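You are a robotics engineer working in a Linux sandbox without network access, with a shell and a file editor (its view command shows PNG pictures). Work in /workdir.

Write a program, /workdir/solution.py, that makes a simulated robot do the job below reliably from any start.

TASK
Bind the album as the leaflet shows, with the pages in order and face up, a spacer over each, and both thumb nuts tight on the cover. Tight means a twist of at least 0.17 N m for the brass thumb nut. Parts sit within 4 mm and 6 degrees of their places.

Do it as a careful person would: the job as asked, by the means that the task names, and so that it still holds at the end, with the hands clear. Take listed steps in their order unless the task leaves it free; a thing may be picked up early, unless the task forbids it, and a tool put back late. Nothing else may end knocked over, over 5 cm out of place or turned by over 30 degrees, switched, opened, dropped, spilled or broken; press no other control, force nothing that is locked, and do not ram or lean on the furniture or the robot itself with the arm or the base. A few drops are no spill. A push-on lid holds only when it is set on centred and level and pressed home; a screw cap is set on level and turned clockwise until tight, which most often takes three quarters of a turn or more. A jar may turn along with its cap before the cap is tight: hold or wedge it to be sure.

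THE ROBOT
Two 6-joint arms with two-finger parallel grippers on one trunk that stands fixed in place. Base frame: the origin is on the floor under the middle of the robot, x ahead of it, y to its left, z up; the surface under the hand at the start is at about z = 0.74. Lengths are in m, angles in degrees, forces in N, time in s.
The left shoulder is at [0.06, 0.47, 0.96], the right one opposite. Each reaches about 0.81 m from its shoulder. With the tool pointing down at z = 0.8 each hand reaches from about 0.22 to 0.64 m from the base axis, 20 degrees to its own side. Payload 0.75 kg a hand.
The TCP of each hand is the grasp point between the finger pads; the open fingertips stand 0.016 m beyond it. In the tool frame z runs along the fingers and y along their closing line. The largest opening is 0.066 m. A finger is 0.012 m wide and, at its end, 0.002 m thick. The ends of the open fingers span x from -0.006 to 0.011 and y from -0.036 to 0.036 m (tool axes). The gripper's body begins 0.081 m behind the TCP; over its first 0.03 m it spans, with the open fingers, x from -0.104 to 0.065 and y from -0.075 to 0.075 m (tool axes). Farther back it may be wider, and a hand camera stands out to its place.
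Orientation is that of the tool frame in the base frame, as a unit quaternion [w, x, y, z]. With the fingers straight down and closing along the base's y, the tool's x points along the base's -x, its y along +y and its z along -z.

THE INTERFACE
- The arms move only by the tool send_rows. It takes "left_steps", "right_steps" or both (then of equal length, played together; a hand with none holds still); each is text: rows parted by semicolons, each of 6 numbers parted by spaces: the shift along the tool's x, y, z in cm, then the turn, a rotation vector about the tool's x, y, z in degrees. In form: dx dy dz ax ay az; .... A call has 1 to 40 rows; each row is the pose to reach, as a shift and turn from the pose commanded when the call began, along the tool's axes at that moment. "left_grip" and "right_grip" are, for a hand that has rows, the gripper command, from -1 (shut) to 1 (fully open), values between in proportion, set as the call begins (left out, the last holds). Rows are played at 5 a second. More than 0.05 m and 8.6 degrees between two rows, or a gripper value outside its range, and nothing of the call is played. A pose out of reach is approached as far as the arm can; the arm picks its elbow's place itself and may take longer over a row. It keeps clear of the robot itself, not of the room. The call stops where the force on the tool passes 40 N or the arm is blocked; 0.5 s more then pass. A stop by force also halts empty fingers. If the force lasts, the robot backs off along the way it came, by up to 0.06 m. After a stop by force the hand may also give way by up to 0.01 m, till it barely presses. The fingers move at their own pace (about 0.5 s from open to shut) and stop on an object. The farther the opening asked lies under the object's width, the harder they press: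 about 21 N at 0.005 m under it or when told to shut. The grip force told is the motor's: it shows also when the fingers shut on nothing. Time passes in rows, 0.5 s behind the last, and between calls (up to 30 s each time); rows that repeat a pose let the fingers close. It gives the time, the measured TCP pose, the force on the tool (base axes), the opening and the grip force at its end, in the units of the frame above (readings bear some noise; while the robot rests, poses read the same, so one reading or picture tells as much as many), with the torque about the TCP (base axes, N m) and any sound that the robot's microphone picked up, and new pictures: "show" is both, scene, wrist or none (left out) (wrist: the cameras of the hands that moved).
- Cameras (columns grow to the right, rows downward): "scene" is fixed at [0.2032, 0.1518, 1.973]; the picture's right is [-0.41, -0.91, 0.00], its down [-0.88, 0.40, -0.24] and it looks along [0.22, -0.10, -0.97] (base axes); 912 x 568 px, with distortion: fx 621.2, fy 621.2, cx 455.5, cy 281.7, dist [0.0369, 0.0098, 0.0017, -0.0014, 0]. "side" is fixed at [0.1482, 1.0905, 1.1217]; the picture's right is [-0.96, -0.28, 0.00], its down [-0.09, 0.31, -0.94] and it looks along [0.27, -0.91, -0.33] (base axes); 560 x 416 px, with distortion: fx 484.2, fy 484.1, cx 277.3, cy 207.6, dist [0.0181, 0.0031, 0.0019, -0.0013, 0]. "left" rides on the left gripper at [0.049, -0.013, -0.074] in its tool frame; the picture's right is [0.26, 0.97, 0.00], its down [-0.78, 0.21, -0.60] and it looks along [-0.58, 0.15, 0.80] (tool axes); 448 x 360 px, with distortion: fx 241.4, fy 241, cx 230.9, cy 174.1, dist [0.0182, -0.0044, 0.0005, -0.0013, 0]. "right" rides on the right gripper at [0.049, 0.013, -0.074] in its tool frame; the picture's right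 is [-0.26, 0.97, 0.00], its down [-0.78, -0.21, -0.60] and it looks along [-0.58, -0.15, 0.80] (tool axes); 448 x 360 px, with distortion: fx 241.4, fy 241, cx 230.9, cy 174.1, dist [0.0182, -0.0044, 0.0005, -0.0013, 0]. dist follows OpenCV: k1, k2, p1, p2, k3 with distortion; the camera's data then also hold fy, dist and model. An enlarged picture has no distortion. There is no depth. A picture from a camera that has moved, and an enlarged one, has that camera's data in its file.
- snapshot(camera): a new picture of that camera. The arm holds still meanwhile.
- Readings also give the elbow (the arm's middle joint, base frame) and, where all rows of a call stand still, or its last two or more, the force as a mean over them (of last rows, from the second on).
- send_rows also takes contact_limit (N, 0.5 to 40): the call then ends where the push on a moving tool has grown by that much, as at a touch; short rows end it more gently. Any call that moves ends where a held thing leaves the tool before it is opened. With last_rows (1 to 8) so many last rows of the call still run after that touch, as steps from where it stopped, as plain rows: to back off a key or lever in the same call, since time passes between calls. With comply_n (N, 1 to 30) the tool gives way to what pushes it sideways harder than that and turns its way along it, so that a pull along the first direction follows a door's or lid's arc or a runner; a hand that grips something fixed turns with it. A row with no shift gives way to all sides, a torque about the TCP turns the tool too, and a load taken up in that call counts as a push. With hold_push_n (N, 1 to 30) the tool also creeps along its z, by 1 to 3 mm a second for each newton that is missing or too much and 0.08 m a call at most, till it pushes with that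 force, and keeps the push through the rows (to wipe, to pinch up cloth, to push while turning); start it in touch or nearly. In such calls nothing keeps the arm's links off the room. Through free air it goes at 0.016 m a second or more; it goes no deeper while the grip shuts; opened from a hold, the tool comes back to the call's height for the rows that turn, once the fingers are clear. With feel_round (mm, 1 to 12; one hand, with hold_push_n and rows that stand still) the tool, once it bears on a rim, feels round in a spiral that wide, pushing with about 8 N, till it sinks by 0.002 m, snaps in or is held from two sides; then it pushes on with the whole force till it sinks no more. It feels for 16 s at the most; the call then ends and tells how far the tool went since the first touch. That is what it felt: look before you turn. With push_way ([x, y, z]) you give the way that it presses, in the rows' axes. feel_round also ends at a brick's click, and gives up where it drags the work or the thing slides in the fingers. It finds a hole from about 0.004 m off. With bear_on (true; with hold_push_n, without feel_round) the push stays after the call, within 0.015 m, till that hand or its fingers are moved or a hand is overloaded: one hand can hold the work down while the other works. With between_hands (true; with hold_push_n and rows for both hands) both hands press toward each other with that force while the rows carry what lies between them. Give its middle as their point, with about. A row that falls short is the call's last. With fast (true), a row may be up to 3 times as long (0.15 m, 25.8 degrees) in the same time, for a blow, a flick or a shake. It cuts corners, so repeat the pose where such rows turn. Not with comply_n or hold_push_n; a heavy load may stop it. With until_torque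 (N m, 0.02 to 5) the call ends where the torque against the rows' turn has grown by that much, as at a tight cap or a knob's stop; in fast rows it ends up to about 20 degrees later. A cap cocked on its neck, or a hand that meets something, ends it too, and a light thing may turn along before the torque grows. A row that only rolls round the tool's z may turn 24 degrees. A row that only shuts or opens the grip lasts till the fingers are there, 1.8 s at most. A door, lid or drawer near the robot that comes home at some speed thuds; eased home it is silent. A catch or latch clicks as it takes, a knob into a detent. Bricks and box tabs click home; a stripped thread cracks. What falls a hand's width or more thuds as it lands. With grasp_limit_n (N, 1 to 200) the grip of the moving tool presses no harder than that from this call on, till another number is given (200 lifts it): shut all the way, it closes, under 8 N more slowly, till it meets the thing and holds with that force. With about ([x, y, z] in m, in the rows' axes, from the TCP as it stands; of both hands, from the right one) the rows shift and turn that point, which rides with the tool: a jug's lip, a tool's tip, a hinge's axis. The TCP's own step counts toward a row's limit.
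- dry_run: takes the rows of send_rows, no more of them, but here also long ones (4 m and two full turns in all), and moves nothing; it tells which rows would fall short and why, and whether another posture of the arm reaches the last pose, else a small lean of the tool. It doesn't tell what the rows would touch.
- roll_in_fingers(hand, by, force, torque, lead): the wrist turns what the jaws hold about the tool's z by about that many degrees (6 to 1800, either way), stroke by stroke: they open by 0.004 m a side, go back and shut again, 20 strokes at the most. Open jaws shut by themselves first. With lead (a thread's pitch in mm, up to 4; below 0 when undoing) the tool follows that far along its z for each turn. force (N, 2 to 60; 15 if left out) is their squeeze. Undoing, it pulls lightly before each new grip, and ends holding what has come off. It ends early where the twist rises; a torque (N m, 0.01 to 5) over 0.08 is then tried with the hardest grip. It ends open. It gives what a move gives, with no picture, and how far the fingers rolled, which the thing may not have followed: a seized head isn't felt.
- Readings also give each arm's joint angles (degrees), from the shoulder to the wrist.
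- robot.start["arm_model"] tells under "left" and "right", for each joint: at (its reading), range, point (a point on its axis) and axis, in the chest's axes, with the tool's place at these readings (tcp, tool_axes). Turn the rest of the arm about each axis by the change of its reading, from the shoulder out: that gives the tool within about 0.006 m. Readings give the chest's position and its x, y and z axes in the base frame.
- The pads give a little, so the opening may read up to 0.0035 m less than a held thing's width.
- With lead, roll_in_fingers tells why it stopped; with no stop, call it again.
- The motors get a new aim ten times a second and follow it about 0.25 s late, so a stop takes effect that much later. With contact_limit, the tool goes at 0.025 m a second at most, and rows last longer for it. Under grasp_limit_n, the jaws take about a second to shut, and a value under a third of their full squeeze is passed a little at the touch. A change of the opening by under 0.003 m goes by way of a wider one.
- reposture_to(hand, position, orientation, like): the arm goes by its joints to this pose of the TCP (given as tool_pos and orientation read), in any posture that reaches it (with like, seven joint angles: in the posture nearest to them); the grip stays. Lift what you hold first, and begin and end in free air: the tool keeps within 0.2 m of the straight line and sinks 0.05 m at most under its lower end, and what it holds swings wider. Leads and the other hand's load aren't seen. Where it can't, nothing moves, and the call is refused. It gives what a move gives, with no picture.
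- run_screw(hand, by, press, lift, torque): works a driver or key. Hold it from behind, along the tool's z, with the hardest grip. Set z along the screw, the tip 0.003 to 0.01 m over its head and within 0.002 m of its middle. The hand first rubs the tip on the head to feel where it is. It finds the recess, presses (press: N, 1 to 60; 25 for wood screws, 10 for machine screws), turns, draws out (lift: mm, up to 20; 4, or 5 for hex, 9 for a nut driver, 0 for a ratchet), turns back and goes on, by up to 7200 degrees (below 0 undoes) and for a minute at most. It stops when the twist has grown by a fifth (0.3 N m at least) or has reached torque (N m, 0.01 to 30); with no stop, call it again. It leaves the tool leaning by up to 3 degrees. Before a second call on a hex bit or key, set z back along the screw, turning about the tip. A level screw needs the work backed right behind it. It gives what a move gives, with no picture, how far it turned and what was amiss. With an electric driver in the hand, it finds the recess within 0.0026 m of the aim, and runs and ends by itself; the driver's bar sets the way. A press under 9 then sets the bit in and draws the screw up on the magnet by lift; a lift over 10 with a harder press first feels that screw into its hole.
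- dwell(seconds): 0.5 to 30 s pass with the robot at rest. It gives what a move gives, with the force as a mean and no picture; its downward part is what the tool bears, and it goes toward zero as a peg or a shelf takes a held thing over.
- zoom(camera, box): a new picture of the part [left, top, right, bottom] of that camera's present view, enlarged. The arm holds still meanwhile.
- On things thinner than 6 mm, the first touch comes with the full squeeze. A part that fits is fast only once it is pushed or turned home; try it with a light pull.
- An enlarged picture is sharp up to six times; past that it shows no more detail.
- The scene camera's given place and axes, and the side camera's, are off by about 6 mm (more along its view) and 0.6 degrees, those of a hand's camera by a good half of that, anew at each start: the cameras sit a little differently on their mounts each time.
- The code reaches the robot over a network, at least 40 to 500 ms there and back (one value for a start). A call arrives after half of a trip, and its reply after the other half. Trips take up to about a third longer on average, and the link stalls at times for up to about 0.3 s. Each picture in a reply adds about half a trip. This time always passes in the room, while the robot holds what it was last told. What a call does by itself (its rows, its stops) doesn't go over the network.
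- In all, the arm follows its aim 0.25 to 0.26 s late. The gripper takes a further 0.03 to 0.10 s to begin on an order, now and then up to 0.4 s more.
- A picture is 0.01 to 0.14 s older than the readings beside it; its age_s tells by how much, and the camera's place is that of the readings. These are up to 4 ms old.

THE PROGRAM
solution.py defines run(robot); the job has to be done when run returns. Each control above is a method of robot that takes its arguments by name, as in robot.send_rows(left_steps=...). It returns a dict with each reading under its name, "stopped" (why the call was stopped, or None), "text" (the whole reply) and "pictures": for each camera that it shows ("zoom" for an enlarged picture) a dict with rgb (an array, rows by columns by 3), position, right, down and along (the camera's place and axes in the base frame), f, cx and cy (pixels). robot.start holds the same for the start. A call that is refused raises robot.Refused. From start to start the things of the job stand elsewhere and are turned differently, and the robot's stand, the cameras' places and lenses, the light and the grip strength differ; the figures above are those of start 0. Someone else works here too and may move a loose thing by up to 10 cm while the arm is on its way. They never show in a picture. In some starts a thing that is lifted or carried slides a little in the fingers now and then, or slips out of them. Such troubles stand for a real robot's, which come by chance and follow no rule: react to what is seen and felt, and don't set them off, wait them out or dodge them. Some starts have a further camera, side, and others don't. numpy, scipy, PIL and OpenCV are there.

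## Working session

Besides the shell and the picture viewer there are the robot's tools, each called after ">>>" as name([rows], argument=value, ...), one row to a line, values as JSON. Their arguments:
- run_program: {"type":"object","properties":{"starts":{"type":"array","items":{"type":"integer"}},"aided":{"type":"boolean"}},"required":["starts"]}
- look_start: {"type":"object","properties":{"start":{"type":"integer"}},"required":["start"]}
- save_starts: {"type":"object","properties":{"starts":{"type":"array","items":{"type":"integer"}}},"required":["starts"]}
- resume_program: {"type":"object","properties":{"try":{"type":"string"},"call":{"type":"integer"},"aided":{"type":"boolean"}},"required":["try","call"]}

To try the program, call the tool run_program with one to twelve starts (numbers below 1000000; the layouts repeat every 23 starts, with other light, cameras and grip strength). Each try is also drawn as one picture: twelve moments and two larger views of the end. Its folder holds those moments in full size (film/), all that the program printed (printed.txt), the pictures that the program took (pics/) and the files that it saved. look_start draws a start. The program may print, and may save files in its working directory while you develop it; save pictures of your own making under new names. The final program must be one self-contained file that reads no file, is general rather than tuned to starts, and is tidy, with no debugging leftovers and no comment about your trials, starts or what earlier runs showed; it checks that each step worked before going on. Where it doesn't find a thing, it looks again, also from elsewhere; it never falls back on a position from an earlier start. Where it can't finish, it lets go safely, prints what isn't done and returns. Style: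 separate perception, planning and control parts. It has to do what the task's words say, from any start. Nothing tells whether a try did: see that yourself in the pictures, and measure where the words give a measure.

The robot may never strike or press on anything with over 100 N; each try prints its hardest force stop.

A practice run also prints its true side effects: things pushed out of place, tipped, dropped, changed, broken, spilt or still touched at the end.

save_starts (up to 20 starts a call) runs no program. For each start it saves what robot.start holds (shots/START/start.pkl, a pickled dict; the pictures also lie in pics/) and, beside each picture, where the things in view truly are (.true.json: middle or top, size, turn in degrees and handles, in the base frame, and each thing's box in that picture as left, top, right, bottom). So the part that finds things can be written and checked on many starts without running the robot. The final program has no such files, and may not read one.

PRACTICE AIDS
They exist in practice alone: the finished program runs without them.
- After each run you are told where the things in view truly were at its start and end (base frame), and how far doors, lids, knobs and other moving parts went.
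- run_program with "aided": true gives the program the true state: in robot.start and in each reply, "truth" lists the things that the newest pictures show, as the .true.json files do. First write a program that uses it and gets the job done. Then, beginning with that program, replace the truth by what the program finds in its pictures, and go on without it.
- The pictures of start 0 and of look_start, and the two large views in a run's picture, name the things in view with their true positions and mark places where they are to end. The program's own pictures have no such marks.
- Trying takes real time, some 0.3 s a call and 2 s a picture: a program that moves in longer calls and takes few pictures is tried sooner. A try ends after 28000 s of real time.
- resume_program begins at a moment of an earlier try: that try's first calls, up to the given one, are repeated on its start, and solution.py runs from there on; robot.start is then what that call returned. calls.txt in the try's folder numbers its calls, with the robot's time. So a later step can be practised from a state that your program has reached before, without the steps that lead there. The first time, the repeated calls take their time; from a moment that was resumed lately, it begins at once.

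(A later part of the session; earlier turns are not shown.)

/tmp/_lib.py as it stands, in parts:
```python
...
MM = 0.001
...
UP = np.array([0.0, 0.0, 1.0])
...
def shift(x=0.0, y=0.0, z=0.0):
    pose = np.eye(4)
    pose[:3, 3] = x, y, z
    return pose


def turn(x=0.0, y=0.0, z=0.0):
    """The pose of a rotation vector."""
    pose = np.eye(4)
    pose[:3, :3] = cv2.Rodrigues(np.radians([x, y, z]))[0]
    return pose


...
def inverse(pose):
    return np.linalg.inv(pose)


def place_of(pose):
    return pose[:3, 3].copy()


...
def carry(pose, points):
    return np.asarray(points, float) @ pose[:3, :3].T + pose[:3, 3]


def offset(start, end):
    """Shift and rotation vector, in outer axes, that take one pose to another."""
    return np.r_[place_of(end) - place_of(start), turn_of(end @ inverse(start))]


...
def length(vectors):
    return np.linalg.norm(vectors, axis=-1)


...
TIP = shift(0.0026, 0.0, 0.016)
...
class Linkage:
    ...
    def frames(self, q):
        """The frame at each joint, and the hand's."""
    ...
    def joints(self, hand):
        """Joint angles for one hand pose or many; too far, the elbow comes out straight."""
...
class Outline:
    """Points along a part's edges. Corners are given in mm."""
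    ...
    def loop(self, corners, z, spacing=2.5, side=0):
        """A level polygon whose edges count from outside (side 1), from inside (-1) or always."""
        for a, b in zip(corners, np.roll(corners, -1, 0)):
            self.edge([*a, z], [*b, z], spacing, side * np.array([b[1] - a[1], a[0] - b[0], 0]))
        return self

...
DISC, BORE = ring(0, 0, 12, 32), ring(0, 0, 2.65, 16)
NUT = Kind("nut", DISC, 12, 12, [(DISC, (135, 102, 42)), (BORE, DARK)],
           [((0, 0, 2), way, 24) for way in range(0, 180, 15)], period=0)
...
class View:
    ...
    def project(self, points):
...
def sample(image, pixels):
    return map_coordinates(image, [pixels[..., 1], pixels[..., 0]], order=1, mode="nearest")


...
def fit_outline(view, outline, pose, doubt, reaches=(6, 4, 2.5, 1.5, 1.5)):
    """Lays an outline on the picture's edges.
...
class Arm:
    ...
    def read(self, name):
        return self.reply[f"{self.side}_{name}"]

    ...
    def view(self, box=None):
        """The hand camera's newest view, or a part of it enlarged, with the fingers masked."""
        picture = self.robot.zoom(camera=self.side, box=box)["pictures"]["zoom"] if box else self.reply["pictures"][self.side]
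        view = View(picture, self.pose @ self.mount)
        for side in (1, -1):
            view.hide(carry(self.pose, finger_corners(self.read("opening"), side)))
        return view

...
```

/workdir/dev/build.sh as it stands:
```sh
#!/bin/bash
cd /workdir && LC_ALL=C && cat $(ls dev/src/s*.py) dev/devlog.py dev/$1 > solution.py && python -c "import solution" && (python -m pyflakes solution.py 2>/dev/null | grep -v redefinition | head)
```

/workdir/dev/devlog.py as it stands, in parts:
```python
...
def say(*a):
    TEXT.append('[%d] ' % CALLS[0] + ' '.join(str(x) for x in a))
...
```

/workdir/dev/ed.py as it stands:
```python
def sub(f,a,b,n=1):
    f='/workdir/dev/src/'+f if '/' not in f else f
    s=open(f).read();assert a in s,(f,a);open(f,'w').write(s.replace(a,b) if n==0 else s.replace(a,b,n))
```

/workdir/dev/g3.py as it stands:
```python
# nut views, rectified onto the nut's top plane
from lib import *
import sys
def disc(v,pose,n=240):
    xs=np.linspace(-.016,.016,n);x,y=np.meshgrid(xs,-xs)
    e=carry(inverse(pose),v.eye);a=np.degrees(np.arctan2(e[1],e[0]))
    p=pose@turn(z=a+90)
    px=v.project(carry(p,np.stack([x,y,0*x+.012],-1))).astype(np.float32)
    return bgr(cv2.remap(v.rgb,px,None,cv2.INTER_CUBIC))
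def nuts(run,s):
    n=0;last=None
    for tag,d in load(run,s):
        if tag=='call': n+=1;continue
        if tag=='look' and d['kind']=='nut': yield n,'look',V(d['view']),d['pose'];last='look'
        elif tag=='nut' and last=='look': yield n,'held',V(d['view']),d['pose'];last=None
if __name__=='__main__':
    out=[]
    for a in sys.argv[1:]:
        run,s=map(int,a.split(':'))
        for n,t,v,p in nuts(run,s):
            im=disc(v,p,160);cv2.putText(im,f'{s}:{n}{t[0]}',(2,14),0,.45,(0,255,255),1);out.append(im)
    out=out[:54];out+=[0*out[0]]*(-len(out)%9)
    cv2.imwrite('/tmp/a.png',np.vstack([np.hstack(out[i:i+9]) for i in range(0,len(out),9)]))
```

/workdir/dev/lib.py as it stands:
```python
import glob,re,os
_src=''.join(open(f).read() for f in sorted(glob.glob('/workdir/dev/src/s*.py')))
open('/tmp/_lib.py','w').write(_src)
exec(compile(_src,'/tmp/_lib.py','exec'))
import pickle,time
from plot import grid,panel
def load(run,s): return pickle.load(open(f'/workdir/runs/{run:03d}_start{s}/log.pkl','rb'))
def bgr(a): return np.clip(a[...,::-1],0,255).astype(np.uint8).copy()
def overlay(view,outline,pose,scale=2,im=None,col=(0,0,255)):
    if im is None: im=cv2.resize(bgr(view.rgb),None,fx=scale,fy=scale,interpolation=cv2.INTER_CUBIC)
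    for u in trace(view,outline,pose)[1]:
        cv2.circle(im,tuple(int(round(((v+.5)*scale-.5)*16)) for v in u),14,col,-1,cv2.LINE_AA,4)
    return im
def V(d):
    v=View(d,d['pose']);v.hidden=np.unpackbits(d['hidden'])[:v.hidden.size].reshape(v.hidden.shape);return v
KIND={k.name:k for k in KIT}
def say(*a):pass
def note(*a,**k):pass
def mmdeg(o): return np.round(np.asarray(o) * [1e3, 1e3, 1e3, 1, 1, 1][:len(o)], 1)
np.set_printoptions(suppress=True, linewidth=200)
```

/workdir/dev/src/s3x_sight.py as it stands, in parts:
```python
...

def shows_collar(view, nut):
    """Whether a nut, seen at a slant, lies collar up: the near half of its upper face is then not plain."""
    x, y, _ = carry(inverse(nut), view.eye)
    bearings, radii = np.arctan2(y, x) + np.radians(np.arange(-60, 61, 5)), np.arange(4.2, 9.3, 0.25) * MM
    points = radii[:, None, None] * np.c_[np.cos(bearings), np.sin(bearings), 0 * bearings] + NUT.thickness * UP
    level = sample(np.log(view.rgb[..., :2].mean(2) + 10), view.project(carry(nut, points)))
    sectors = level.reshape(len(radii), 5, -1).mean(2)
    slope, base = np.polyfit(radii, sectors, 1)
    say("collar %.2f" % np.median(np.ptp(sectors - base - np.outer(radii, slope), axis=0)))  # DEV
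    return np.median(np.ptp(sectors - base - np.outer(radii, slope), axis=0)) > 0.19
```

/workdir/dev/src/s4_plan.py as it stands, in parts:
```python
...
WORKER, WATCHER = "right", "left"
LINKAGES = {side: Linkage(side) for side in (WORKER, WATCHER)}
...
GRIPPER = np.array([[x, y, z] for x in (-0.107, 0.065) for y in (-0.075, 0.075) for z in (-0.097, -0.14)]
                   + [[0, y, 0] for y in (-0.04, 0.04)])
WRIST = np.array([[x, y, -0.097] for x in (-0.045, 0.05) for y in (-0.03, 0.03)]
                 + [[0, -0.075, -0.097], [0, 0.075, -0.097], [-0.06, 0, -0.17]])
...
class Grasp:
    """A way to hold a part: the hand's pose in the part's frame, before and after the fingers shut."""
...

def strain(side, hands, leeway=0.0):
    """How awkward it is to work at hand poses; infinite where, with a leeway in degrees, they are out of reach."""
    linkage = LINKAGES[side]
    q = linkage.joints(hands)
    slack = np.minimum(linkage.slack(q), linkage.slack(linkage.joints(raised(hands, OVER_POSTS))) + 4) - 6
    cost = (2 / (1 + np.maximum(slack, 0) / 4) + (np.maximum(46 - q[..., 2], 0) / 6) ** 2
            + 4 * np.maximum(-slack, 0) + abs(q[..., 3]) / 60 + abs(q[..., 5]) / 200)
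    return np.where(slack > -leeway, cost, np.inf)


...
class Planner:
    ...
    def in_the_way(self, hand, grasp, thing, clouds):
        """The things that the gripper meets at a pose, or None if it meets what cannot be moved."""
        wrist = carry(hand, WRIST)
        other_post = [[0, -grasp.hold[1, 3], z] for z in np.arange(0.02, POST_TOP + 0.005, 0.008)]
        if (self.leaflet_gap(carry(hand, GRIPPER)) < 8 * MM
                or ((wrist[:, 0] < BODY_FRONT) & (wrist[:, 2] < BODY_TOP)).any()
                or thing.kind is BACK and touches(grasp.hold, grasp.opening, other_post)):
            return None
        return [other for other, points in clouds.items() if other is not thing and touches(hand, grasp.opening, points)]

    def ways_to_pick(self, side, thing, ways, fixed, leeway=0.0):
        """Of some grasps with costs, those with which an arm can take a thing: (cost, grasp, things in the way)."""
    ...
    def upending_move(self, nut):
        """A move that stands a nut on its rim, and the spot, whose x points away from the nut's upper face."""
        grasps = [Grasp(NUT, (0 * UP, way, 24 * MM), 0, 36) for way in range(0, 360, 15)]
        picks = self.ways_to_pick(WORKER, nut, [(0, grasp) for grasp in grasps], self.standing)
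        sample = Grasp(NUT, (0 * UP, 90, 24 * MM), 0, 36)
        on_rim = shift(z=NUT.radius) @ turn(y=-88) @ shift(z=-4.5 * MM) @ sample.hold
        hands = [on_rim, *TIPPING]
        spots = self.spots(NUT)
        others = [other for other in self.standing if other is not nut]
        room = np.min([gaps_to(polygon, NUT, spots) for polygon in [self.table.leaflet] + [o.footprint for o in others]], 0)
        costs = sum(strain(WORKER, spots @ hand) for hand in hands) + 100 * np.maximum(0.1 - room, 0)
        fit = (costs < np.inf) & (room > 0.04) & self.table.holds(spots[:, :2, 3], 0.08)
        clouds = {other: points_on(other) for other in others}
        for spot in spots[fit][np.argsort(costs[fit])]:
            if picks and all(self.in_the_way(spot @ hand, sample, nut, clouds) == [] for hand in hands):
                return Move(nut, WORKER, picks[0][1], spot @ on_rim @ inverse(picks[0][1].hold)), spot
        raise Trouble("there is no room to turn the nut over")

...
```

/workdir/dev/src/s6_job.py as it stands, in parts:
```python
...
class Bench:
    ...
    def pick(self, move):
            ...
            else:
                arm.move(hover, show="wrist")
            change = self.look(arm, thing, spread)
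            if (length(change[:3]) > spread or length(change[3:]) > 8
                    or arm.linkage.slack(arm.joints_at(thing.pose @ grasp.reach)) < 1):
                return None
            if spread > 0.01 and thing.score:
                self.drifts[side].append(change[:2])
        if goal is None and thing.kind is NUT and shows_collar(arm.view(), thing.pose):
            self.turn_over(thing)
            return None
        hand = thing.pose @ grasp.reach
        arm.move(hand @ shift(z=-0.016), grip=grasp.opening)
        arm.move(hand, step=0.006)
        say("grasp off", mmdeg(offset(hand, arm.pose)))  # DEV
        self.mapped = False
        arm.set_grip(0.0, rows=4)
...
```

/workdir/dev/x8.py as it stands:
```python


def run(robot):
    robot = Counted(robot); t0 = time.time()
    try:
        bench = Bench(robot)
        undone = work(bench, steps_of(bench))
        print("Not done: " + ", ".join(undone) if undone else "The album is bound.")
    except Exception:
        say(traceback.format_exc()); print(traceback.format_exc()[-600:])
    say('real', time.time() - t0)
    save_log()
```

>>> run_program(starts=[0,7,19,21], aided=true)

```text
start 0: the program ran to its end; ended at 218 s after 85 calls; force stops 0; side effects: none; picture: runs/042_start0/film.png
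truly, at the start (base frame, m): album back middle [0.606, 0.064, 0.777], turned -14.0 degrees; orange album page middle [0.383, 0.334, 0.745], turned -85.0 degrees; album spacer middle [0.483, -0.057, 0.744], turned -172.0 degrees; green album page middle [0.362, -0.054, 0.745], turned 100.0 degrees; album spacer middle [0.647, -0.265, 0.744], turned 130.0 degrees; purple album page middle [0.585, 0.5, 0.745], turned 74.0 degrees; album spacer middle [0.614, -0.433, 0.744], turned 30.0 degrees; yellow album page middle [0.368, 0.534, 0.745], turned -68.0 degrees; album spacer middle [0.512, -0.235, 0.744], turned 72.0 degrees; pink album page middle [0.609, 0.259, 0.745], turned -48.0 degrees; album spacer middle [0.475, -0.414, 0.744], turned -43.0 degrees; album cover middle [0.35, -0.297, 0.747], turned -90.0 degrees; brass thumb nut middle [0.446, 0.068, 0.746], turned -165.0 degrees; brass thumb nut middle [0.535, -0.153, 0.746], turned -19.0 degrees
truly, at the end (base frame, m): album back middle [0.606, 0.064, 0.777], turned -14.0 degrees; orange album page middle [0.383, 0.334, 0.745], turned -85.0 degrees; album spacer middle [0.483, -0.057, 0.744], turned -172.0 degrees; green album page middle [0.362, -0.054, 0.745], turned 100.0 degrees; album spacer middle [0.647, -0.265, 0.744], turned 130.0 degrees; purple album page middle [0.585, 0.5, 0.745], turned 74.0 degrees; album spacer middle [0.614, -0.433, 0.744], turned 30.0 degrees; yellow album page middle [0.368, 0.534, 0.745], turned -68.0 degrees; album spacer middle [0.512, -0.235, 0.744], turned 72.0 degrees; pink album page middle [0.609, 0.259, 0.745], turned -48.0 degrees; album spacer middle [0.475, -0.414, 0.744], turned -43.0 degrees; album cover middle [0.35, -0.297, 0.747], turned -90.0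 degrees; brass thumb nut middle [0.446, 0.068, 0.746], turned -165.0 degrees; brass thumb nut middle [0.546, -0.49, 0.746], turned -68.0 degrees

start 7: the program ran to its end; ended at 39 s after 19 calls; force stops 0; side effects: none; picture: runs/042_start7/film.png
truly, at the start (base frame, m): album back middle [0.455, 0.028, 0.777], turned -8.0 degrees; orange album page middle [0.319, 0.225, 0.745], turned -79.0 degrees; album spacer middle [0.473, -0.184, 0.744], turned -94.0 degrees; green album page middle [0.328, -0.226, 0.745], turned -103.0 degrees; album spacer middle [0.482, -0.091, 0.744], turned -118.0 degrees; purple album page middle [0.522, 0.453, 0.745], turned -172.0 degrees; album spacer middle [0.591, -0.254, 0.744], turned -67.0 degrees; yellow album page middle [0.31, 0.434, 0.745], turned -108.0 degrees; album spacer middle [0.522, -0.341, 0.744], turned -97.0 degrees; pink album page middle [0.532, 0.196, 0.745], turned -170.0 degrees; album spacer middle [0.499, -0.447, 0.744], turned 156.0 degrees; album cover middle [0.316, -0.415, 0.747], turned -168.0 degrees; brass thumb nut middle [0.318, -0.039, 0.746], turned -70.0 degrees; brass thumb nut middle [0.28, 0.016, 0.746], turned -35.0 degrees
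truly, at the end (base frame, m): album back middle [0.455, 0.028, 0.777], turned -8.0 degrees; orange album page middle [0.319, 0.225, 0.745], turned -79.0 degrees; album spacer middle [0.473, -0.184, 0.744], turned -94.0 degrees; green album page middle [0.328, -0.226, 0.745], turned -103.0 degrees; album spacer middle [0.482, -0.091, 0.744], turned -118.0 degrees; purple album page middle [0.522, 0.453, 0.745], turned -172.0 degrees; album spacer middle [0.591, -0.254, 0.744], turned -67.0 degrees; yellow album page middle [0.31, 0.434, 0.745], turned -108.0 degrees; album spacer middle [0.522, -0.341, 0.744], turned -97.0 degrees; pink album page middle [0.532, 0.196, 0.745], turned -170.0 degrees; album spacer middle [0.499, -0.447, 0.744], turned 156.0 degrees; album cover middle [0.316, -0.415, 0.747], turned -168.0 degrees; brass thumb nut middle [0.317, -0.039, 0.746], turned -70.0 degrees; brass thumb nut middle [0.28, 0.016, 0.746], turned -35.0 degrees
Traceback (most recent call last):
  File "solution.py", line 2253, in run
    bench.turn_over(nut)
    ~~~~~~~~~~~~~~~^^^^^
  File "solution.py", line 1712, in turn_over
    hold = self.pick(move)
  File "solution.py", line 1664, in pick
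    arm.move(hover, show="wrist")
    ~~~~~~~~^^^^^^^^^^^^^^^^^^^^^
  File "solution.py", line 1403, in move
    self.send(commands[1:], **options)
    ~~~~~~~~~^^^^^^^^^^^^^^^^^^^^^^^^^
  File "solution.py", line 1380, in send
    raise Stopped(f"the {self.side} arm was {why}")
<run_path>.Stopped: the right arm was sent out of reach

start 19: the program ran to its end; ended at 128 s after 60 calls; force stops 0; side effects: none; picture: runs/042_start19/film.png
truly, at the start (base frame, m): album back middle [0.512, 0.068, 0.777], turned 79.0 degrees; orange album page middle [0.296, 0.256, 0.745], turned -86.0 degrees; album spacer middle [0.503, -0.076, 0.744], turned -96.0 degrees; green album page middle [0.309, -0.167, 0.745], turned -89.0 degrees; album spacer middle [0.461, -0.14, 0.744], turned -102.0 degrees; purple album page middle [0.559, 0.51, 0.745], turned -102.0 degrees; album spacer middle [0.591, -0.385, 0.744], turned 110.0 degrees; yellow album page middle [0.306, 0.554, 0.745], turned 74.0 degrees; album spacer middle [0.486, -0.26, 0.744], turned -93.0 degrees; pink album page middle [0.508, 0.284, 0.745], turned -94.0 degrees; album spacer middle [0.472, -0.322, 0.744], turned -90.0 degrees; album cover middle [0.325, -0.357, 0.747], turned -76.0 degrees; brass thumb nut middle [0.385, 0.025, 0.746], turned -127.0 degrees; brass thumb nut middle [0.414, -0.045, 0.746], turned 177.0 degrees
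truly, at the end (base frame, m): album back middle [0.512, 0.068, 0.777], turned 79.0 degrees; orange album page middle [0.296, 0.256, 0.745], turned -86.0 degrees; album spacer middle [0.503, -0.076, 0.744], turned -96.0 degrees; green album page middle [0.309, -0.167, 0.745], turned -89.0 degrees; album spacer middle [0.461, -0.14, 0.744], turned -102.0 degrees; purple album page middle [0.559, 0.51, 0.745], turned -102.0 degrees; album spacer middle [0.591, -0.385, 0.744], turned 110.0 degrees; yellow album page middle [0.306, 0.554, 0.745], turned 74.0 degrees; album spacer middle [0.486, -0.26, 0.744], turned -93.0 degrees; pink album page middle [0.508, 0.284, 0.745], turned -94.0 degrees; album spacer middle [0.472, -0.322, 0.744], turned -90.0 degrees; album cover middle [0.325, -0.357, 0.747], turned -76.0 degrees; brass thumb nut middle [0.385, 0.025, 0.746], turned -127.0 degrees; brass thumb nut middle [0.477, -0.479, 0.746], turned 55.0 degrees

start 21: the program ran to its end; ended at 245 s after 97 calls; force stops 0; side effects: none; picture: runs/042_start21/film.png
truly, at the start (base frame, m): album back middle [0.428, 0.137, 0.777], turned -92.0 degrees; orange album page middle [0.255, 0.282, 0.745], turned -87.0 degrees; album spacer middle [0.409, -0.001, 0.744], turned 50.0 degrees; green album page middle [0.243, -0.107, 0.745], turned -94.0 degrees; album spacer middle [0.362, -0.157, 0.744], turned -9.0 degrees; purple album page middle [0.486, 0.513, 0.745], turned -90.0 degrees; album spacer middle [0.494, -0.058, 0.744], turned -171.0 degrees; yellow album page middle [0.262, 0.51, 0.745], turned -104.0 degrees; album spacer middle [0.567, -0.208, 0.744], turned 112.0 degrees; pink album page middle [0.417, 0.319, 0.745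], turned -92.0 degrees; album spacer middle [0.525, -0.325, 0.744], turned -87.0 degrees; album cover middle [0.328, -0.322, 0.747], turned -102.0 degrees; brass thumb nut middle [0.296, 0.121, 0.746], turned 82.0 degrees; brass thumb nut middle [0.535, 0.032, 0.746], turned -109.0 degrees; album leaflet middle [0.712, 0.215, 0.873], turned -76.0 degrees
truly, at the end (base frame, m): album back middle [0.428, 0.137, 0.777], turned -92.0 degrees; orange album page middle [0.255, 0.282, 0.745], turned -87.0 degrees; album spacer middle [0.409, -0.001, 0.744], turned 50.0 degrees; green album page middle [0.243, -0.107, 0.745], turned -94.0 degrees; album spacer middle [0.362, -0.157, 0.744], turned -9.0 degrees; purple album page middle [0.486, 0.513, 0.745], turned -90.0 degrees; album spacer middle [0.494, -0.058, 0.744], turned -171.0 degrees; yellow album page middle [0.262, 0.51, 0.745], turned -104.0 degrees; album spacer middle [0.567, -0.208, 0.744], turned 112.0 degrees; pink album page middle [0.417, 0.319, 0.745], turned -92.0 degrees; album spacer middle [0.525, -0.325, 0.744], turned -87.0 degrees; album cover middle [0.328, -0.322, 0.747], turned -102.0 degrees; brass thumb nut middle [0.528, -0.438, 0.746], turned 67.0 degrees; brass thumb nut middle [0.535, 0.032, 0.746], turned -109.0 degrees
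```

```bash
cd /workdir; for s in 0 19 21 7; do echo == $s; grep -v "mount\|table\|map " runs/042_start$s/say.txt | grep -v "look.*quality 1.[6-9]" | cut -c1-140 | head -48; done
```

```text
== 0
[7] move nut right tilt 0  [ 0.539 -0.152] -> None
[9] collar 0.02
[11] grasp off [-1.3  1.1  0.1  0.   0.2  0.1]
[12] closed 0.0214 21.0 off [-1.4  0.1 -0.3 -0.1  0.2 -0. ]
[14] placed 0.0214 [-0.7 -0.3 -0.3 -0.1  0.1  0.2]
[20] grasp off [ 1.  -1.2  1.9 -0.3 -0.2  0.2]
[21] closed 0.0228 21.0 off [ 1.9 -0.2  1.6 -0.1 -0.2  0.3]
[23] placed 0.0228 [-1.   0.1 -1.4  0.2 -0.1 -0.2]
[27] FLIPPED?
[27] move nut right tilt 0  [ 0.541 -0.486] -> None
[29] look right nut grid True quality 1.39 moved [ 0.7  0.3 -0.1 -0.   0.  -0.2] err [-0.8  2.2  0.   1.2]
[29] collar 0.66
[31] look right nut grid True quality 1.54 moved [ 0.7 -0.3 -0.1  0.   0.  -0.1] err [-4.1  3.   2.1  1.1]
[33] grasp off [-0.2 -0.6  1.2 -0.2 -0.1 -0.1]
[34] closed 0.0228 20.8 off [-0.7 -0.9  0.8 -0.2  0.  -0. ]
[36] placed 0.0228 [ 0.6  0.4 -0.8 -0.2 -0.  -0.2]
[40] move nut right tilt 0  [ 0.541 -0.486] -> None
[42] collar 0.01
[44] grasp off [ 0.5 -1.   0.9 -0.1 -0.1 -0.2]
[45] closed 0.023 21.1 off [-0.2 -0.6 -0.1 -0.2 -0.  -0.2]
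[47] placed 0.023 [-1.5 -0.4 -0.1 -0.1  0.4 -0. ]
[53] grasp off [-0.3  0.7  0.9  0.2 -0.  -0. ]
[54] closed 0.0214 21.0 off [-1.1  1.5  0.1  0.3  0.1 -0.1]
[56] placed 0.0214 [ 1.7  0.9  1.1 -0.  -0.2 -0. ]
[60] FLIPPED?
[60] move nut right tilt 0  [ 0.541 -0.486] -> None
[62] look right nut grid True quality 1.44 moved [ 0.6 -0.1 -0.1 -0.   0.   0.1] err [-0.6  2.1 -0.2  1.4]
[62] collar 0.88
[64] look right nut grid True quality 1.39 moved [-0.3  0.7 -0.1 -0.  -0.   0.1] err [ 3.5  2.2 -2.4  0.5]
[66] grasp off [-0.1  0.9  1.1  0.2  0.1 -0.1]
[67] closed 0.0214 21.3 off [-0.5  1.7  0.6  0.6  0.1 -0.3]
[69] placed 0.0214 [-0.1  1.5  2.   0.2 -0.1  0.3]
[73] move nut right tilt 0  [ 0.541 -0.486] -> None
[75] collar 0.02
[77] grasp off [-0.3  0.3  0.6  0.1  0.2 -0. ]
[78] closed 0.0214 20.9 off [ 1.   0.3  0.5  0.1 -0.2 -0. ]
[80] placed 0.0214 [-1.  -0.3  0.4 -0.2  0.3  0.2]
== 19
[7] move nut right tilt 0  [ 0.417 -0.042] -> None
[10] collar 0.02
[12] grasp off [ 0.2 -0.6  0.1 -0.1 -0.  -0.1]
[13] closed 0.0229 26.8 off [ 0.2 -0.6 -0.2 -0.1 -0.  -0.1]
[15] placed 0.0229 [-0.5 -0.2 -0.1 -0.1  0.2 -0.1]
[21] grasp off [ 0.3  1.  -0.4  0.1 -0.  -0.1]
[22] closed 0.0224 27.6 off [ 0.9  1.1  0.3  0.2 -0.1 -0. ]
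[24] placed 0.0215 [-1.  -1.   2.7  0.2  0.2 -0. ]
[28] FLIPPED?
[28] move nut right tilt 0  [ 0.482 -0.482] -> None
[30] look right nut grid True quality 1.55 moved [ 0.  -1.3 -0.1 -0.  -0.  -0.2] err [-0.5 -2.6  2.3  0.4]
[30] collar 0.08
[32] grasp off [-1.1 -0.7  0.   0.1  0.3 -0. ]
[33] closed 0.0227 26.6 off [ 0.4 -0.7 -0.2  0.  -0.  -0.2]
[35] placed 0.0213 [-1.5 -0.4 -0.  -0.   0.5 -0.1]
[41] grasp off [-0.7  1.5  1.2  0.1  0.4 -0.1]
[42] closed 0.0225 27.1 off [-1.7  0.8  1.4  0.1  0.4  0. ]
[44] placed 0.0215 [ 0.9  2.   4.7  0.5 -0.1  0.3]
[48] FLIPPED?
[48] move nut right tilt 0  [ 0.482 -0.482] -> None
[50] collar 0.02
[52] grasp off [-1.5  0.4  0.2 -0.1  0.4 -0.1]
[53] closed 0.0229 27.5 off [-0.   0.5  0.4 -0.   0.  -0.2]
[55] placed 0.0227 [-1.7  1.2  0.   0.1  0.2 -0. ]
== 21
[7] move nut left tilt 0  [0.299 0.121] -> (array([0.265, 0.04 ]), 0)
[11] grasp off [ 0.6  0.3 -0.2 -0.1  0.  -0.2]
[12] closed 0.0226 33.0 off [ 0.1  0.4 -0.3  0.1  0.1 -0.2]
[14] placed 0.0226 [-0.   1.2  0.3  0.4  0.1  0.2]
[16] move nut right tilt 0  [0.263 0.034] -> None
[21] collar 0.02
[23] grasp off [ 0.1 -0.9 -0.7 -0.4 -0.   0.1]
[24] closed 0.0228 32.4 off [ 1.   1.9 -1.   0.4 -0.2  0.1]
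[26] placed 0.0228 [ 0.3 -0.5 -0.8 -0.1 -0.   0.1]
[32] grasp off [-0.8  0.1  0.4 -0.1 -0.3  0.3]
[33] closed 0.0224 32.7 off [ 0.1  1.8  1.   0.2 -0.2 -0.1]
[35] placed 0.0224 [ 0.7 -0.2  6.5  0.4 -0.  -0. ]
[39] FLIPPED?
[39] move nut right tilt 0  [ 0.535 -0.436] -> None
[41] look right nut grid True quality 1.39 moved [ 0.3 -0.5 -0.1  0.  -0.  -0.1] err [-0.6 -0.4 -1.5  6.9]
[41] collar 0.76
[43] look right nut grid True quality 1.41 moved [ 0.1  0.2 -0.1 -0.   0.  -0.1] err [-3.8 -0.3 -4.6  5.1]
[45] grasp off [ 0.   1.   0.4 -0.   0.2 -0.1]
[46] closed 0.0224 33.1 off [-0.1  1.4  0.1  0.2  0.   0. ]
[48] placed 0.0224 [0.4 1.4 5.2 0.3 0.  0.3]
[52] move nut right tilt 0  [ 0.535 -0.436] -> None
[54] collar 0.02
[56] grasp off [ 0.6  0.2  0.7  0.  -0.1 -0.2]
[57] closed 0.0213 33.1 off [ 0.3  0.2  0.2  0.1 -0.  -0.1]
[59] placed 0.0213 [-1.4  0.2  0.5  0.   0.2 -0.2]
[65] grasp off [-0.8  1.1  0.5  0.2  0.2 -0.1]
[66] closed 0.0226 33.8 off [-1.8  1.9  0.4  0.4  0.4 -0. ]
[68] placed 0.0226 [0.5 1.4 5.3 0.7 0.  0.3]
[72] FLIPPED?
[72] move nut right tilt 0  [ 0.535 -0.436] -> None
[74] look right nut grid True quality 1.46 moved [-0.2  0.3 -0.1 -0.  -0.  -0. ] err [-0.4 -0.  -1.6  7. ]
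[74] collar 0.54
[76] look right nut grid True quality 1.41 moved [-0.2  0.6 -0.1 -0.  -0.   0.2] err [-3.6 -0.4 -4.5  5. ]
[78] grasp off [-0.4  1.1 -0.2  0.   0.   0.1]
[79] closed 0.0226 33.0 off [-0.4  1.7 -0.4  0.2  0.1  0.1]
[81] placed 0.0226 [-0.5  1.1  5.   0.6 -0.2  0.3]
[85] move nut right tilt 0  [ 0.535 -0.436] -> None
[87] collar 0.03
[89] grasp off [ 0.4  0.1  0.8  0.   0.1 -0. ]
[90] closed 0.0226 33.0 off [0.1 0.  0.1 0.  0.1 0.1]
[92] placed 0.0226 [ 0.1  0.   0.  -0.1  0.2  0.1]
== 7
[7] move nut right tilt 0  [ 0.315 -0.044] -> None
[10] collar 0.04
[12] grasp off [-0.2 -0.4 -0.6  0.1 -0.2 -0.1]
[13] closed 0.0213 25.8 off [-0.6 -0.9 -1.  -0.1  0.1 -0.1]
[15] placed 0.0213 [-0.8 -0.6 -1.  -0.1  0.1 -0.1]
[19] stopped right sent out of reach ["as the arm can: row 2 (row 2: the arm would meet the robot's body; short by 0.015 m and 1.0 degrees)"
[19] Traceback (most recent call last):
  File "solution.py", line 2253, in run
    bench.turn_over(nut)
    ~~~~~~~~~~~~~~~^^^^^
  File "solution.py", line 1712, in turn_over
    hold = self.pick(move)
  File "solution.py", line 1664, in pick
    arm.move(hover, show="wrist")
    ~~~~~~~~^^^^^^^^^^^^^^^^^^^^^
  File "solution.py", line 1403, in move
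    self.send(commands[1:], **options)
    ~~~~~~~~~^^^^^^^^^^^^^^^^^^^^^^^^^
  File "solution.py", line 1380, in send
    raise Stopped(f"the {self.side} arm was {why}")
<run_path>.Stopped: the right arm was sent out of reach
```

```bash
cd /workdir/dev; python g3.py 42:19 42:0; python - <<'E'
from lib import *
L=load(42,7)
c=[d for t,d in L if t=='call'][-1]
print(c['reply']['text'][:600]);r=c['reply']
w,x,y,z=r['right_orientation'];p=shift(*r['right_tool_pos']);p[:3,:3]=Rotation.from_quat([x,y,z,w]).as_matrix();p=p@TIP
print(np.round(p,2));print(np.round(carry(p,WRIST),3));print(np.round(carry(p,GRIPPER),3)); print(np.round([place_of(f) for f in LINKAGES['right'].frames(LINKAGES['right'].joints(p))],3))
E
```

```text
t: 39.2
left_tool_pos: [0.1206, 0.78, 0.9811]
left_orientation: [-0.007, -0.641, 0.767, -0.006]
left_force: [0.0, -1.2, 0.4]
left_moment: [-0.01, 0.0, -0.05]
left_opening: 0.066
left_finger_force: 0.0
left_joint angles: [-78.9, -5.4, 0.0, 111.6, 0.0, 74.9, 0.8]
left_elbow: [0.0659, 0.5011, 1.2641]
right_tool_pos: [0.2795, 0.0007, 0.8137]
right_orientation: [0.095, 0.881, -0.374, 0.273]
right_force: [0.4, 13.6, 10.6]
right_moment: [0.81, 1.28, -0.46]
right_opening: 0.066
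right_finger_force: 0.1
right_joint angles: [75.8, 55.2, 0.0, 54.8, -29.3, 87.8, -52.4]
right_elbow: [0.129, -0.1979, 1.0821]
[[ 0.57 -0.71  0.41  0.29]
 [-0.61 -0.7  -0.37 -0.01]
 [ 0.55 -0.04 -0.83  0.8 ]
 [ 0.    0.    0.    1.  ]]
[[ 0.243  0.078  0.859]
 [ 0.201  0.036  0.857]
 [ 0.298  0.02   0.911]
 [ 0.255 -0.022  0.909]
 [ 0.301  0.082  0.885]
 [ 0.194 -0.023  0.88 ]
 [ 0.184  0.093  0.91 ]]
[[ 0.24   0.147  0.826]
 [ 0.222  0.163  0.862]
 [ 0.133  0.042  0.821]
 [ 0.116  0.058  0.857]
 [ 0.338  0.042  0.921]
 [ 0.321  0.058  0.957]
 [ 0.232 -0.063  0.916]
 [ 0.214 -0.047  0.952]
 [ 0.316  0.021  0.803]
 [ 0.259 -0.035  0.8  ]]
[[ 0.06  -0.47   0.96 ]
 [ 0.06  -0.47   0.96 ]
 [ 0.129 -0.198  1.083]
 [ 0.197  0.075  0.98 ]
 [ 0.197  0.075  0.98 ]
 [ 0.197  0.075  0.98 ]
 [ 0.288 -0.007  0.802]]
```

View /tmp/a.png

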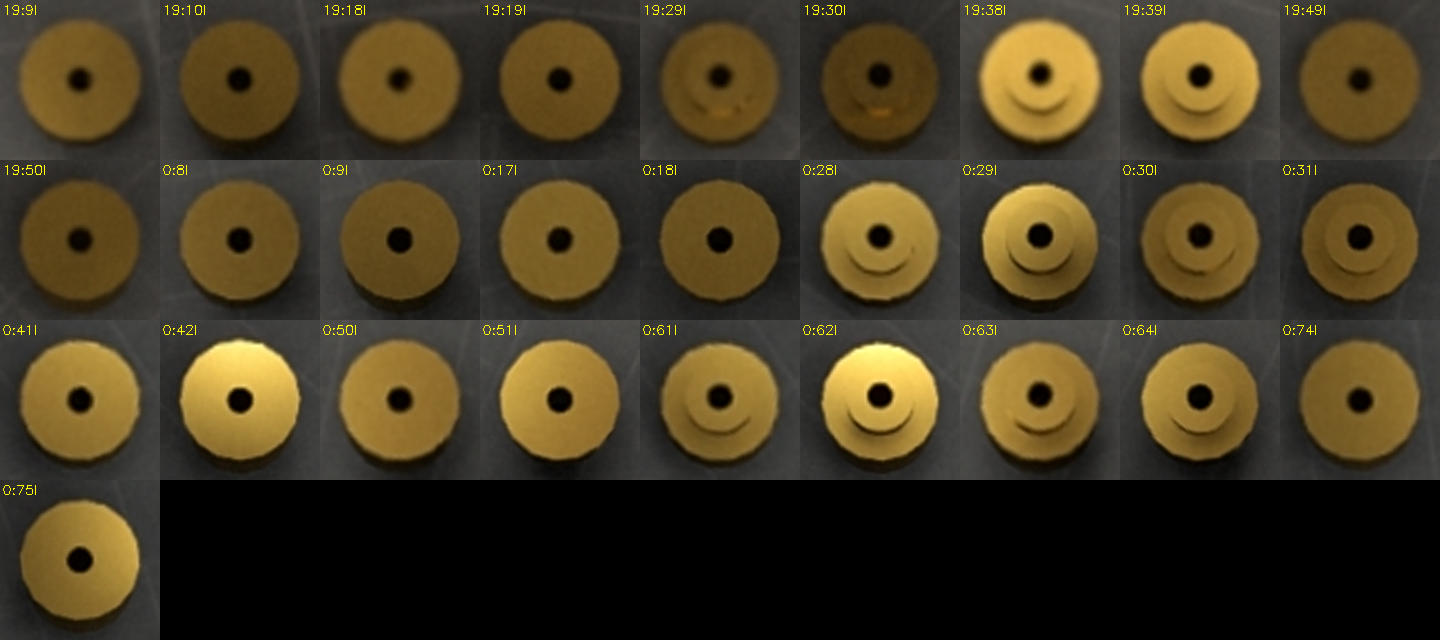

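```bash
cd /workdir/dev; cat > g5.py <<'E'
from g3 import *
def texture(view,nut):
    x, y, _ = carry(inverse(nut), view.eye)
    bearings, radii = np.arctan2(y, x) + np.radians(np.arange(-60, 61, 5)), np.arange(4.2, 9.3, 0.25) * MM
    points = radii[:, None, None] * np.c_[np.cos(bearings), np.sin(bearings), 0 * bearings] + NUT.thickness * UP
    level = sample(np.log(view.rgb[..., :2].mean(2) + 10), view.project(carry(nut, points)))
    sectors = level.reshape(len(radii), 5, -1).mean(2)
    slope, base = np.polyfit(radii, sectors, 1)
    return np.median(np.ptp(sectors - base - np.outer(radii, slope), axis=0))
def rise(view,nut):
    d=(2*MM,2*MM,.01*MM,.01,.01,.01)
    disc,bore=(fit_outline(view,Outline().loop(c,12,1.0),nut,d,(3,2,1.5))[0] for c in (DISC,BORE))
    x,y,z=view.eye-carry(nut,12*MM*UP)
    return -np.dot(offset(disc,bore)[:2],[x,y])*z/(x*x+y*y)/MM, np.degrees(np.arctan2(np.hypot(x,y),z))
R=[]
for f in sorted(glob.glob('../runs/0[34]*_start*/log.pkl')):
    run,s=map(int,re.findall(r'\d+',f))
    if run<33 or run==40: continue
    for n,t,v,p in nuts(run,s):
        if t=='look' and length(v.eye-place_of(p))<.15:
            a,b=rise(v,p)
            if b>14: R.append((round(float(a),2),round(float(texture(v,p)),2),round(b),run,s,n))
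R.sort(reverse=True);print(len(R))
for r in R[:20]+R[-3:]: print(r)
E
python g5.py
```

```text
98
(2.85, 0.37, 16, 42, 19, 39)
(2.77, 0.35, 32, 41, 21, 516)
(2.75, 0.23, 16, 42, 0, 31)
(2.74, 0.45, 16, 42, 0, 64)
(2.63, 0.47, 16, 42, 21, 43)
(2.52, 0.08, 24, 42, 19, 30)
(2.47, 0.48, 16, 42, 21, 76)
(2.39, 0.76, 25, 42, 21, 41)
(2.33, 0.37, 25, 41, 21, 530)
(2.3, 0.88, 24, 42, 0, 62)
(2.29, 0.66, 24, 42, 0, 29)
(2.28, 0.54, 24, 42, 21, 74)
(2.24, 0.42, 25, 41, 21, 528)
(1.43, 0.01, 24, 35, 1, 639)
(0.31, 0.04, 25, 41, 13, 508)
(0.29, 0.02, 25, 41, 22, 529)
(0.26, 0.02, 35, 41, 19, 45)
(0.24, 0.02, 25, 42, 19, 50)
(0.23, 0.03, 26, 41, 13, 605)
(0.22, 0.03, 22, 41, 20, 470)
(-0.31, 0.04, 24, 35, 1, 648)
(-0.37, 0.03, 20, 35, 1, 524)
(-0.51, 0.03, 22, 35, 1, 630)
```

```bash
cd /workdir/dev; python - <<'E'
import sys; sys.path.insert(0,'/workdir/dev')
from ed import sub
s=open('src/s3x_sight.py').read()
s=s[:s.index('def shows_collar')]+'''def lies_collar_up(view, nut):
    """Whether the mouth of a nut's bore, seen at a slant, stands higher than the rim."""
    doubt = (2 * MM, 2 * MM, 0.01 * MM, 0.01, 0.01, 0.01)
    rim, bore = (fit_outline(view, Outline().loop(edge, 12, 1.0), nut, doubt, (3, 2, 1.5))[0] for edge in (DISC, BORE))
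    x, y, z = view.eye - carry(nut, NUT.thickness * UP)
    say("collar %.2f" % (np.dot(offset(bore, rim)[:2], [x, y]) * z / (x * x + y * y) / MM))  # DEV
    return np.dot(offset(bore, rim)[:2], [x, y]) * z / (x * x + y * y) > 1.5 * MM
'''
open('src/s3x_sight.py','w').write(s)
sub('s6_job.py','shows_collar(','lies_collar_up(')
sub('s4_plan.py','''        grasps = [Grasp(NUT, (0 * UP, way, 24 * MM), 0, 36) for way in range(0, 360, 15)]
        picks = self.ways_to_pick(WORKER, nut, [(0, grasp) for grasp in grasps], self.standing)
        sample = Grasp(NUT, (0 * UP, 90, 24 * MM), 0, 36)
        on_rim = shift(z=NUT.radius) @ turn(y=-88) @ shift(z=-4.5 * MM) @ sample.hold
''','''        picks = self.ways_to_pick(WORKER, nut, [(0, grasp) for grasp in SLANTED], self.standing)
        on_rim = shift(z=NUT.radius) @ turn(y=-88) @ shift(z=-4.5 * MM) @ SLANTED[0].hold
''')
sub('s4_plan.py','self.in_the_way(spot @ hand, sample, nut, clouds)','self.in_the_way(spot @ hand, SLANTED[0], nut, clouds)')
sub('s4_plan.py','''def strain(side''','''SLANTED = [Grasp(NUT, (0 * UP, way, 24 * MM), 0, 36) for way in range(90, 450, 15)]


def strain(side''')
sub('s4_plan.py','wrist = carry(hand, WRIST)','wrist = carry(hand, np.r_[WRIST, WRIST - 0.04 * UP])')
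E
grep -n "upending_move(self" -A20 src/s4_plan.py
```

```text
290:    def upending_move(self, nut):
291-        """A move that stands a nut on its rim, and the spot, whose x points away from the nut's upper face."""
292-        picks = self.ways_to_pick(WORKER, nut, [(0, grasp) for grasp in SLANTED], self.standing)
293-        on_rim = shift(z=NUT.radius) @ turn(y=-88) @ shift(z=-4.5 * MM) @ SLANTED[0].hold
294-        hands = [on_rim, *TIPPING]
295-        spots = self.spots(NUT)
296-        others = [other for other in self.standing if other is not nut]
297-        room = np.min([gaps_to(polygon, NUT, spots) for polygon in [self.table.leaflet] + [o.footprint for o in others]], 0)
298-        costs = sum(strain(WORKER, spots @ hand) for hand in hands) + 100 * np.maximum(0.1 - room, 0)
299-        fit = (costs < np.inf) & (room > 0.04) & self.table.holds(spots[:, :2, 3], 0.08)
300-        clouds = {other: points_on(other) for other in others}
301-        for spot in spots[fit][np.argsort(costs[fit])]:
302-            if picks and all(self.in_the_way(spot @ hand, SLANTED[0], nut, clouds) == [] for hand in hands):
303-                return Move(nut, WORKER, picks[0][1], spot @ on_rim @ inverse(picks[0][1].hold)), spot
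304-        raise Trouble("there is no room to turn the nut over")
305-
306-    def is_site(self, move):
307-        return move.thing.kind is BACK and (self.sites == move.pose).all((1, 2)).any()
308-
309-    def route(self, side, start, goal, load=None):
310-        """Hand poses from one pose to another: low over the table, clear of the posts and the leaflet.
```

```bash
cd /workdir/dev; ./build.sh x8.py; python simplan.py 0 7 18 21
```

```text
0 [0.28 0.73] (0.38, -0.2, -90) 6s 9 cov:r bac:r-40 | spa:r gre:r ora:l + + + + pur:l + + yel:l + +10 pin:l-10 + +10 + + nut:l +
7 [0.23 0.67] (0.34, -0.16, -90) 3s 6 gre:r bac:r | ora:l +-10 + + + pur:l +-10 + yel:l +-10 + pin:l +-10 + + + +
18 [0.19 0.66] (0.38, -0.18, -90) 4s 7 gre:r bac:r-18 | ora:l + + + + pur:l-18 + + yel:l + + pin:l + spa:r-40!48 + + + +
21 [0.19 0.59] (0.36, -0.24, -90) 6s 10 gre:r10 bac:l cov:r bac:r | ora:l + + + + pur:l + + yel:l18 + + pin:l + +10 + nut:l + nut:l-18 +
```

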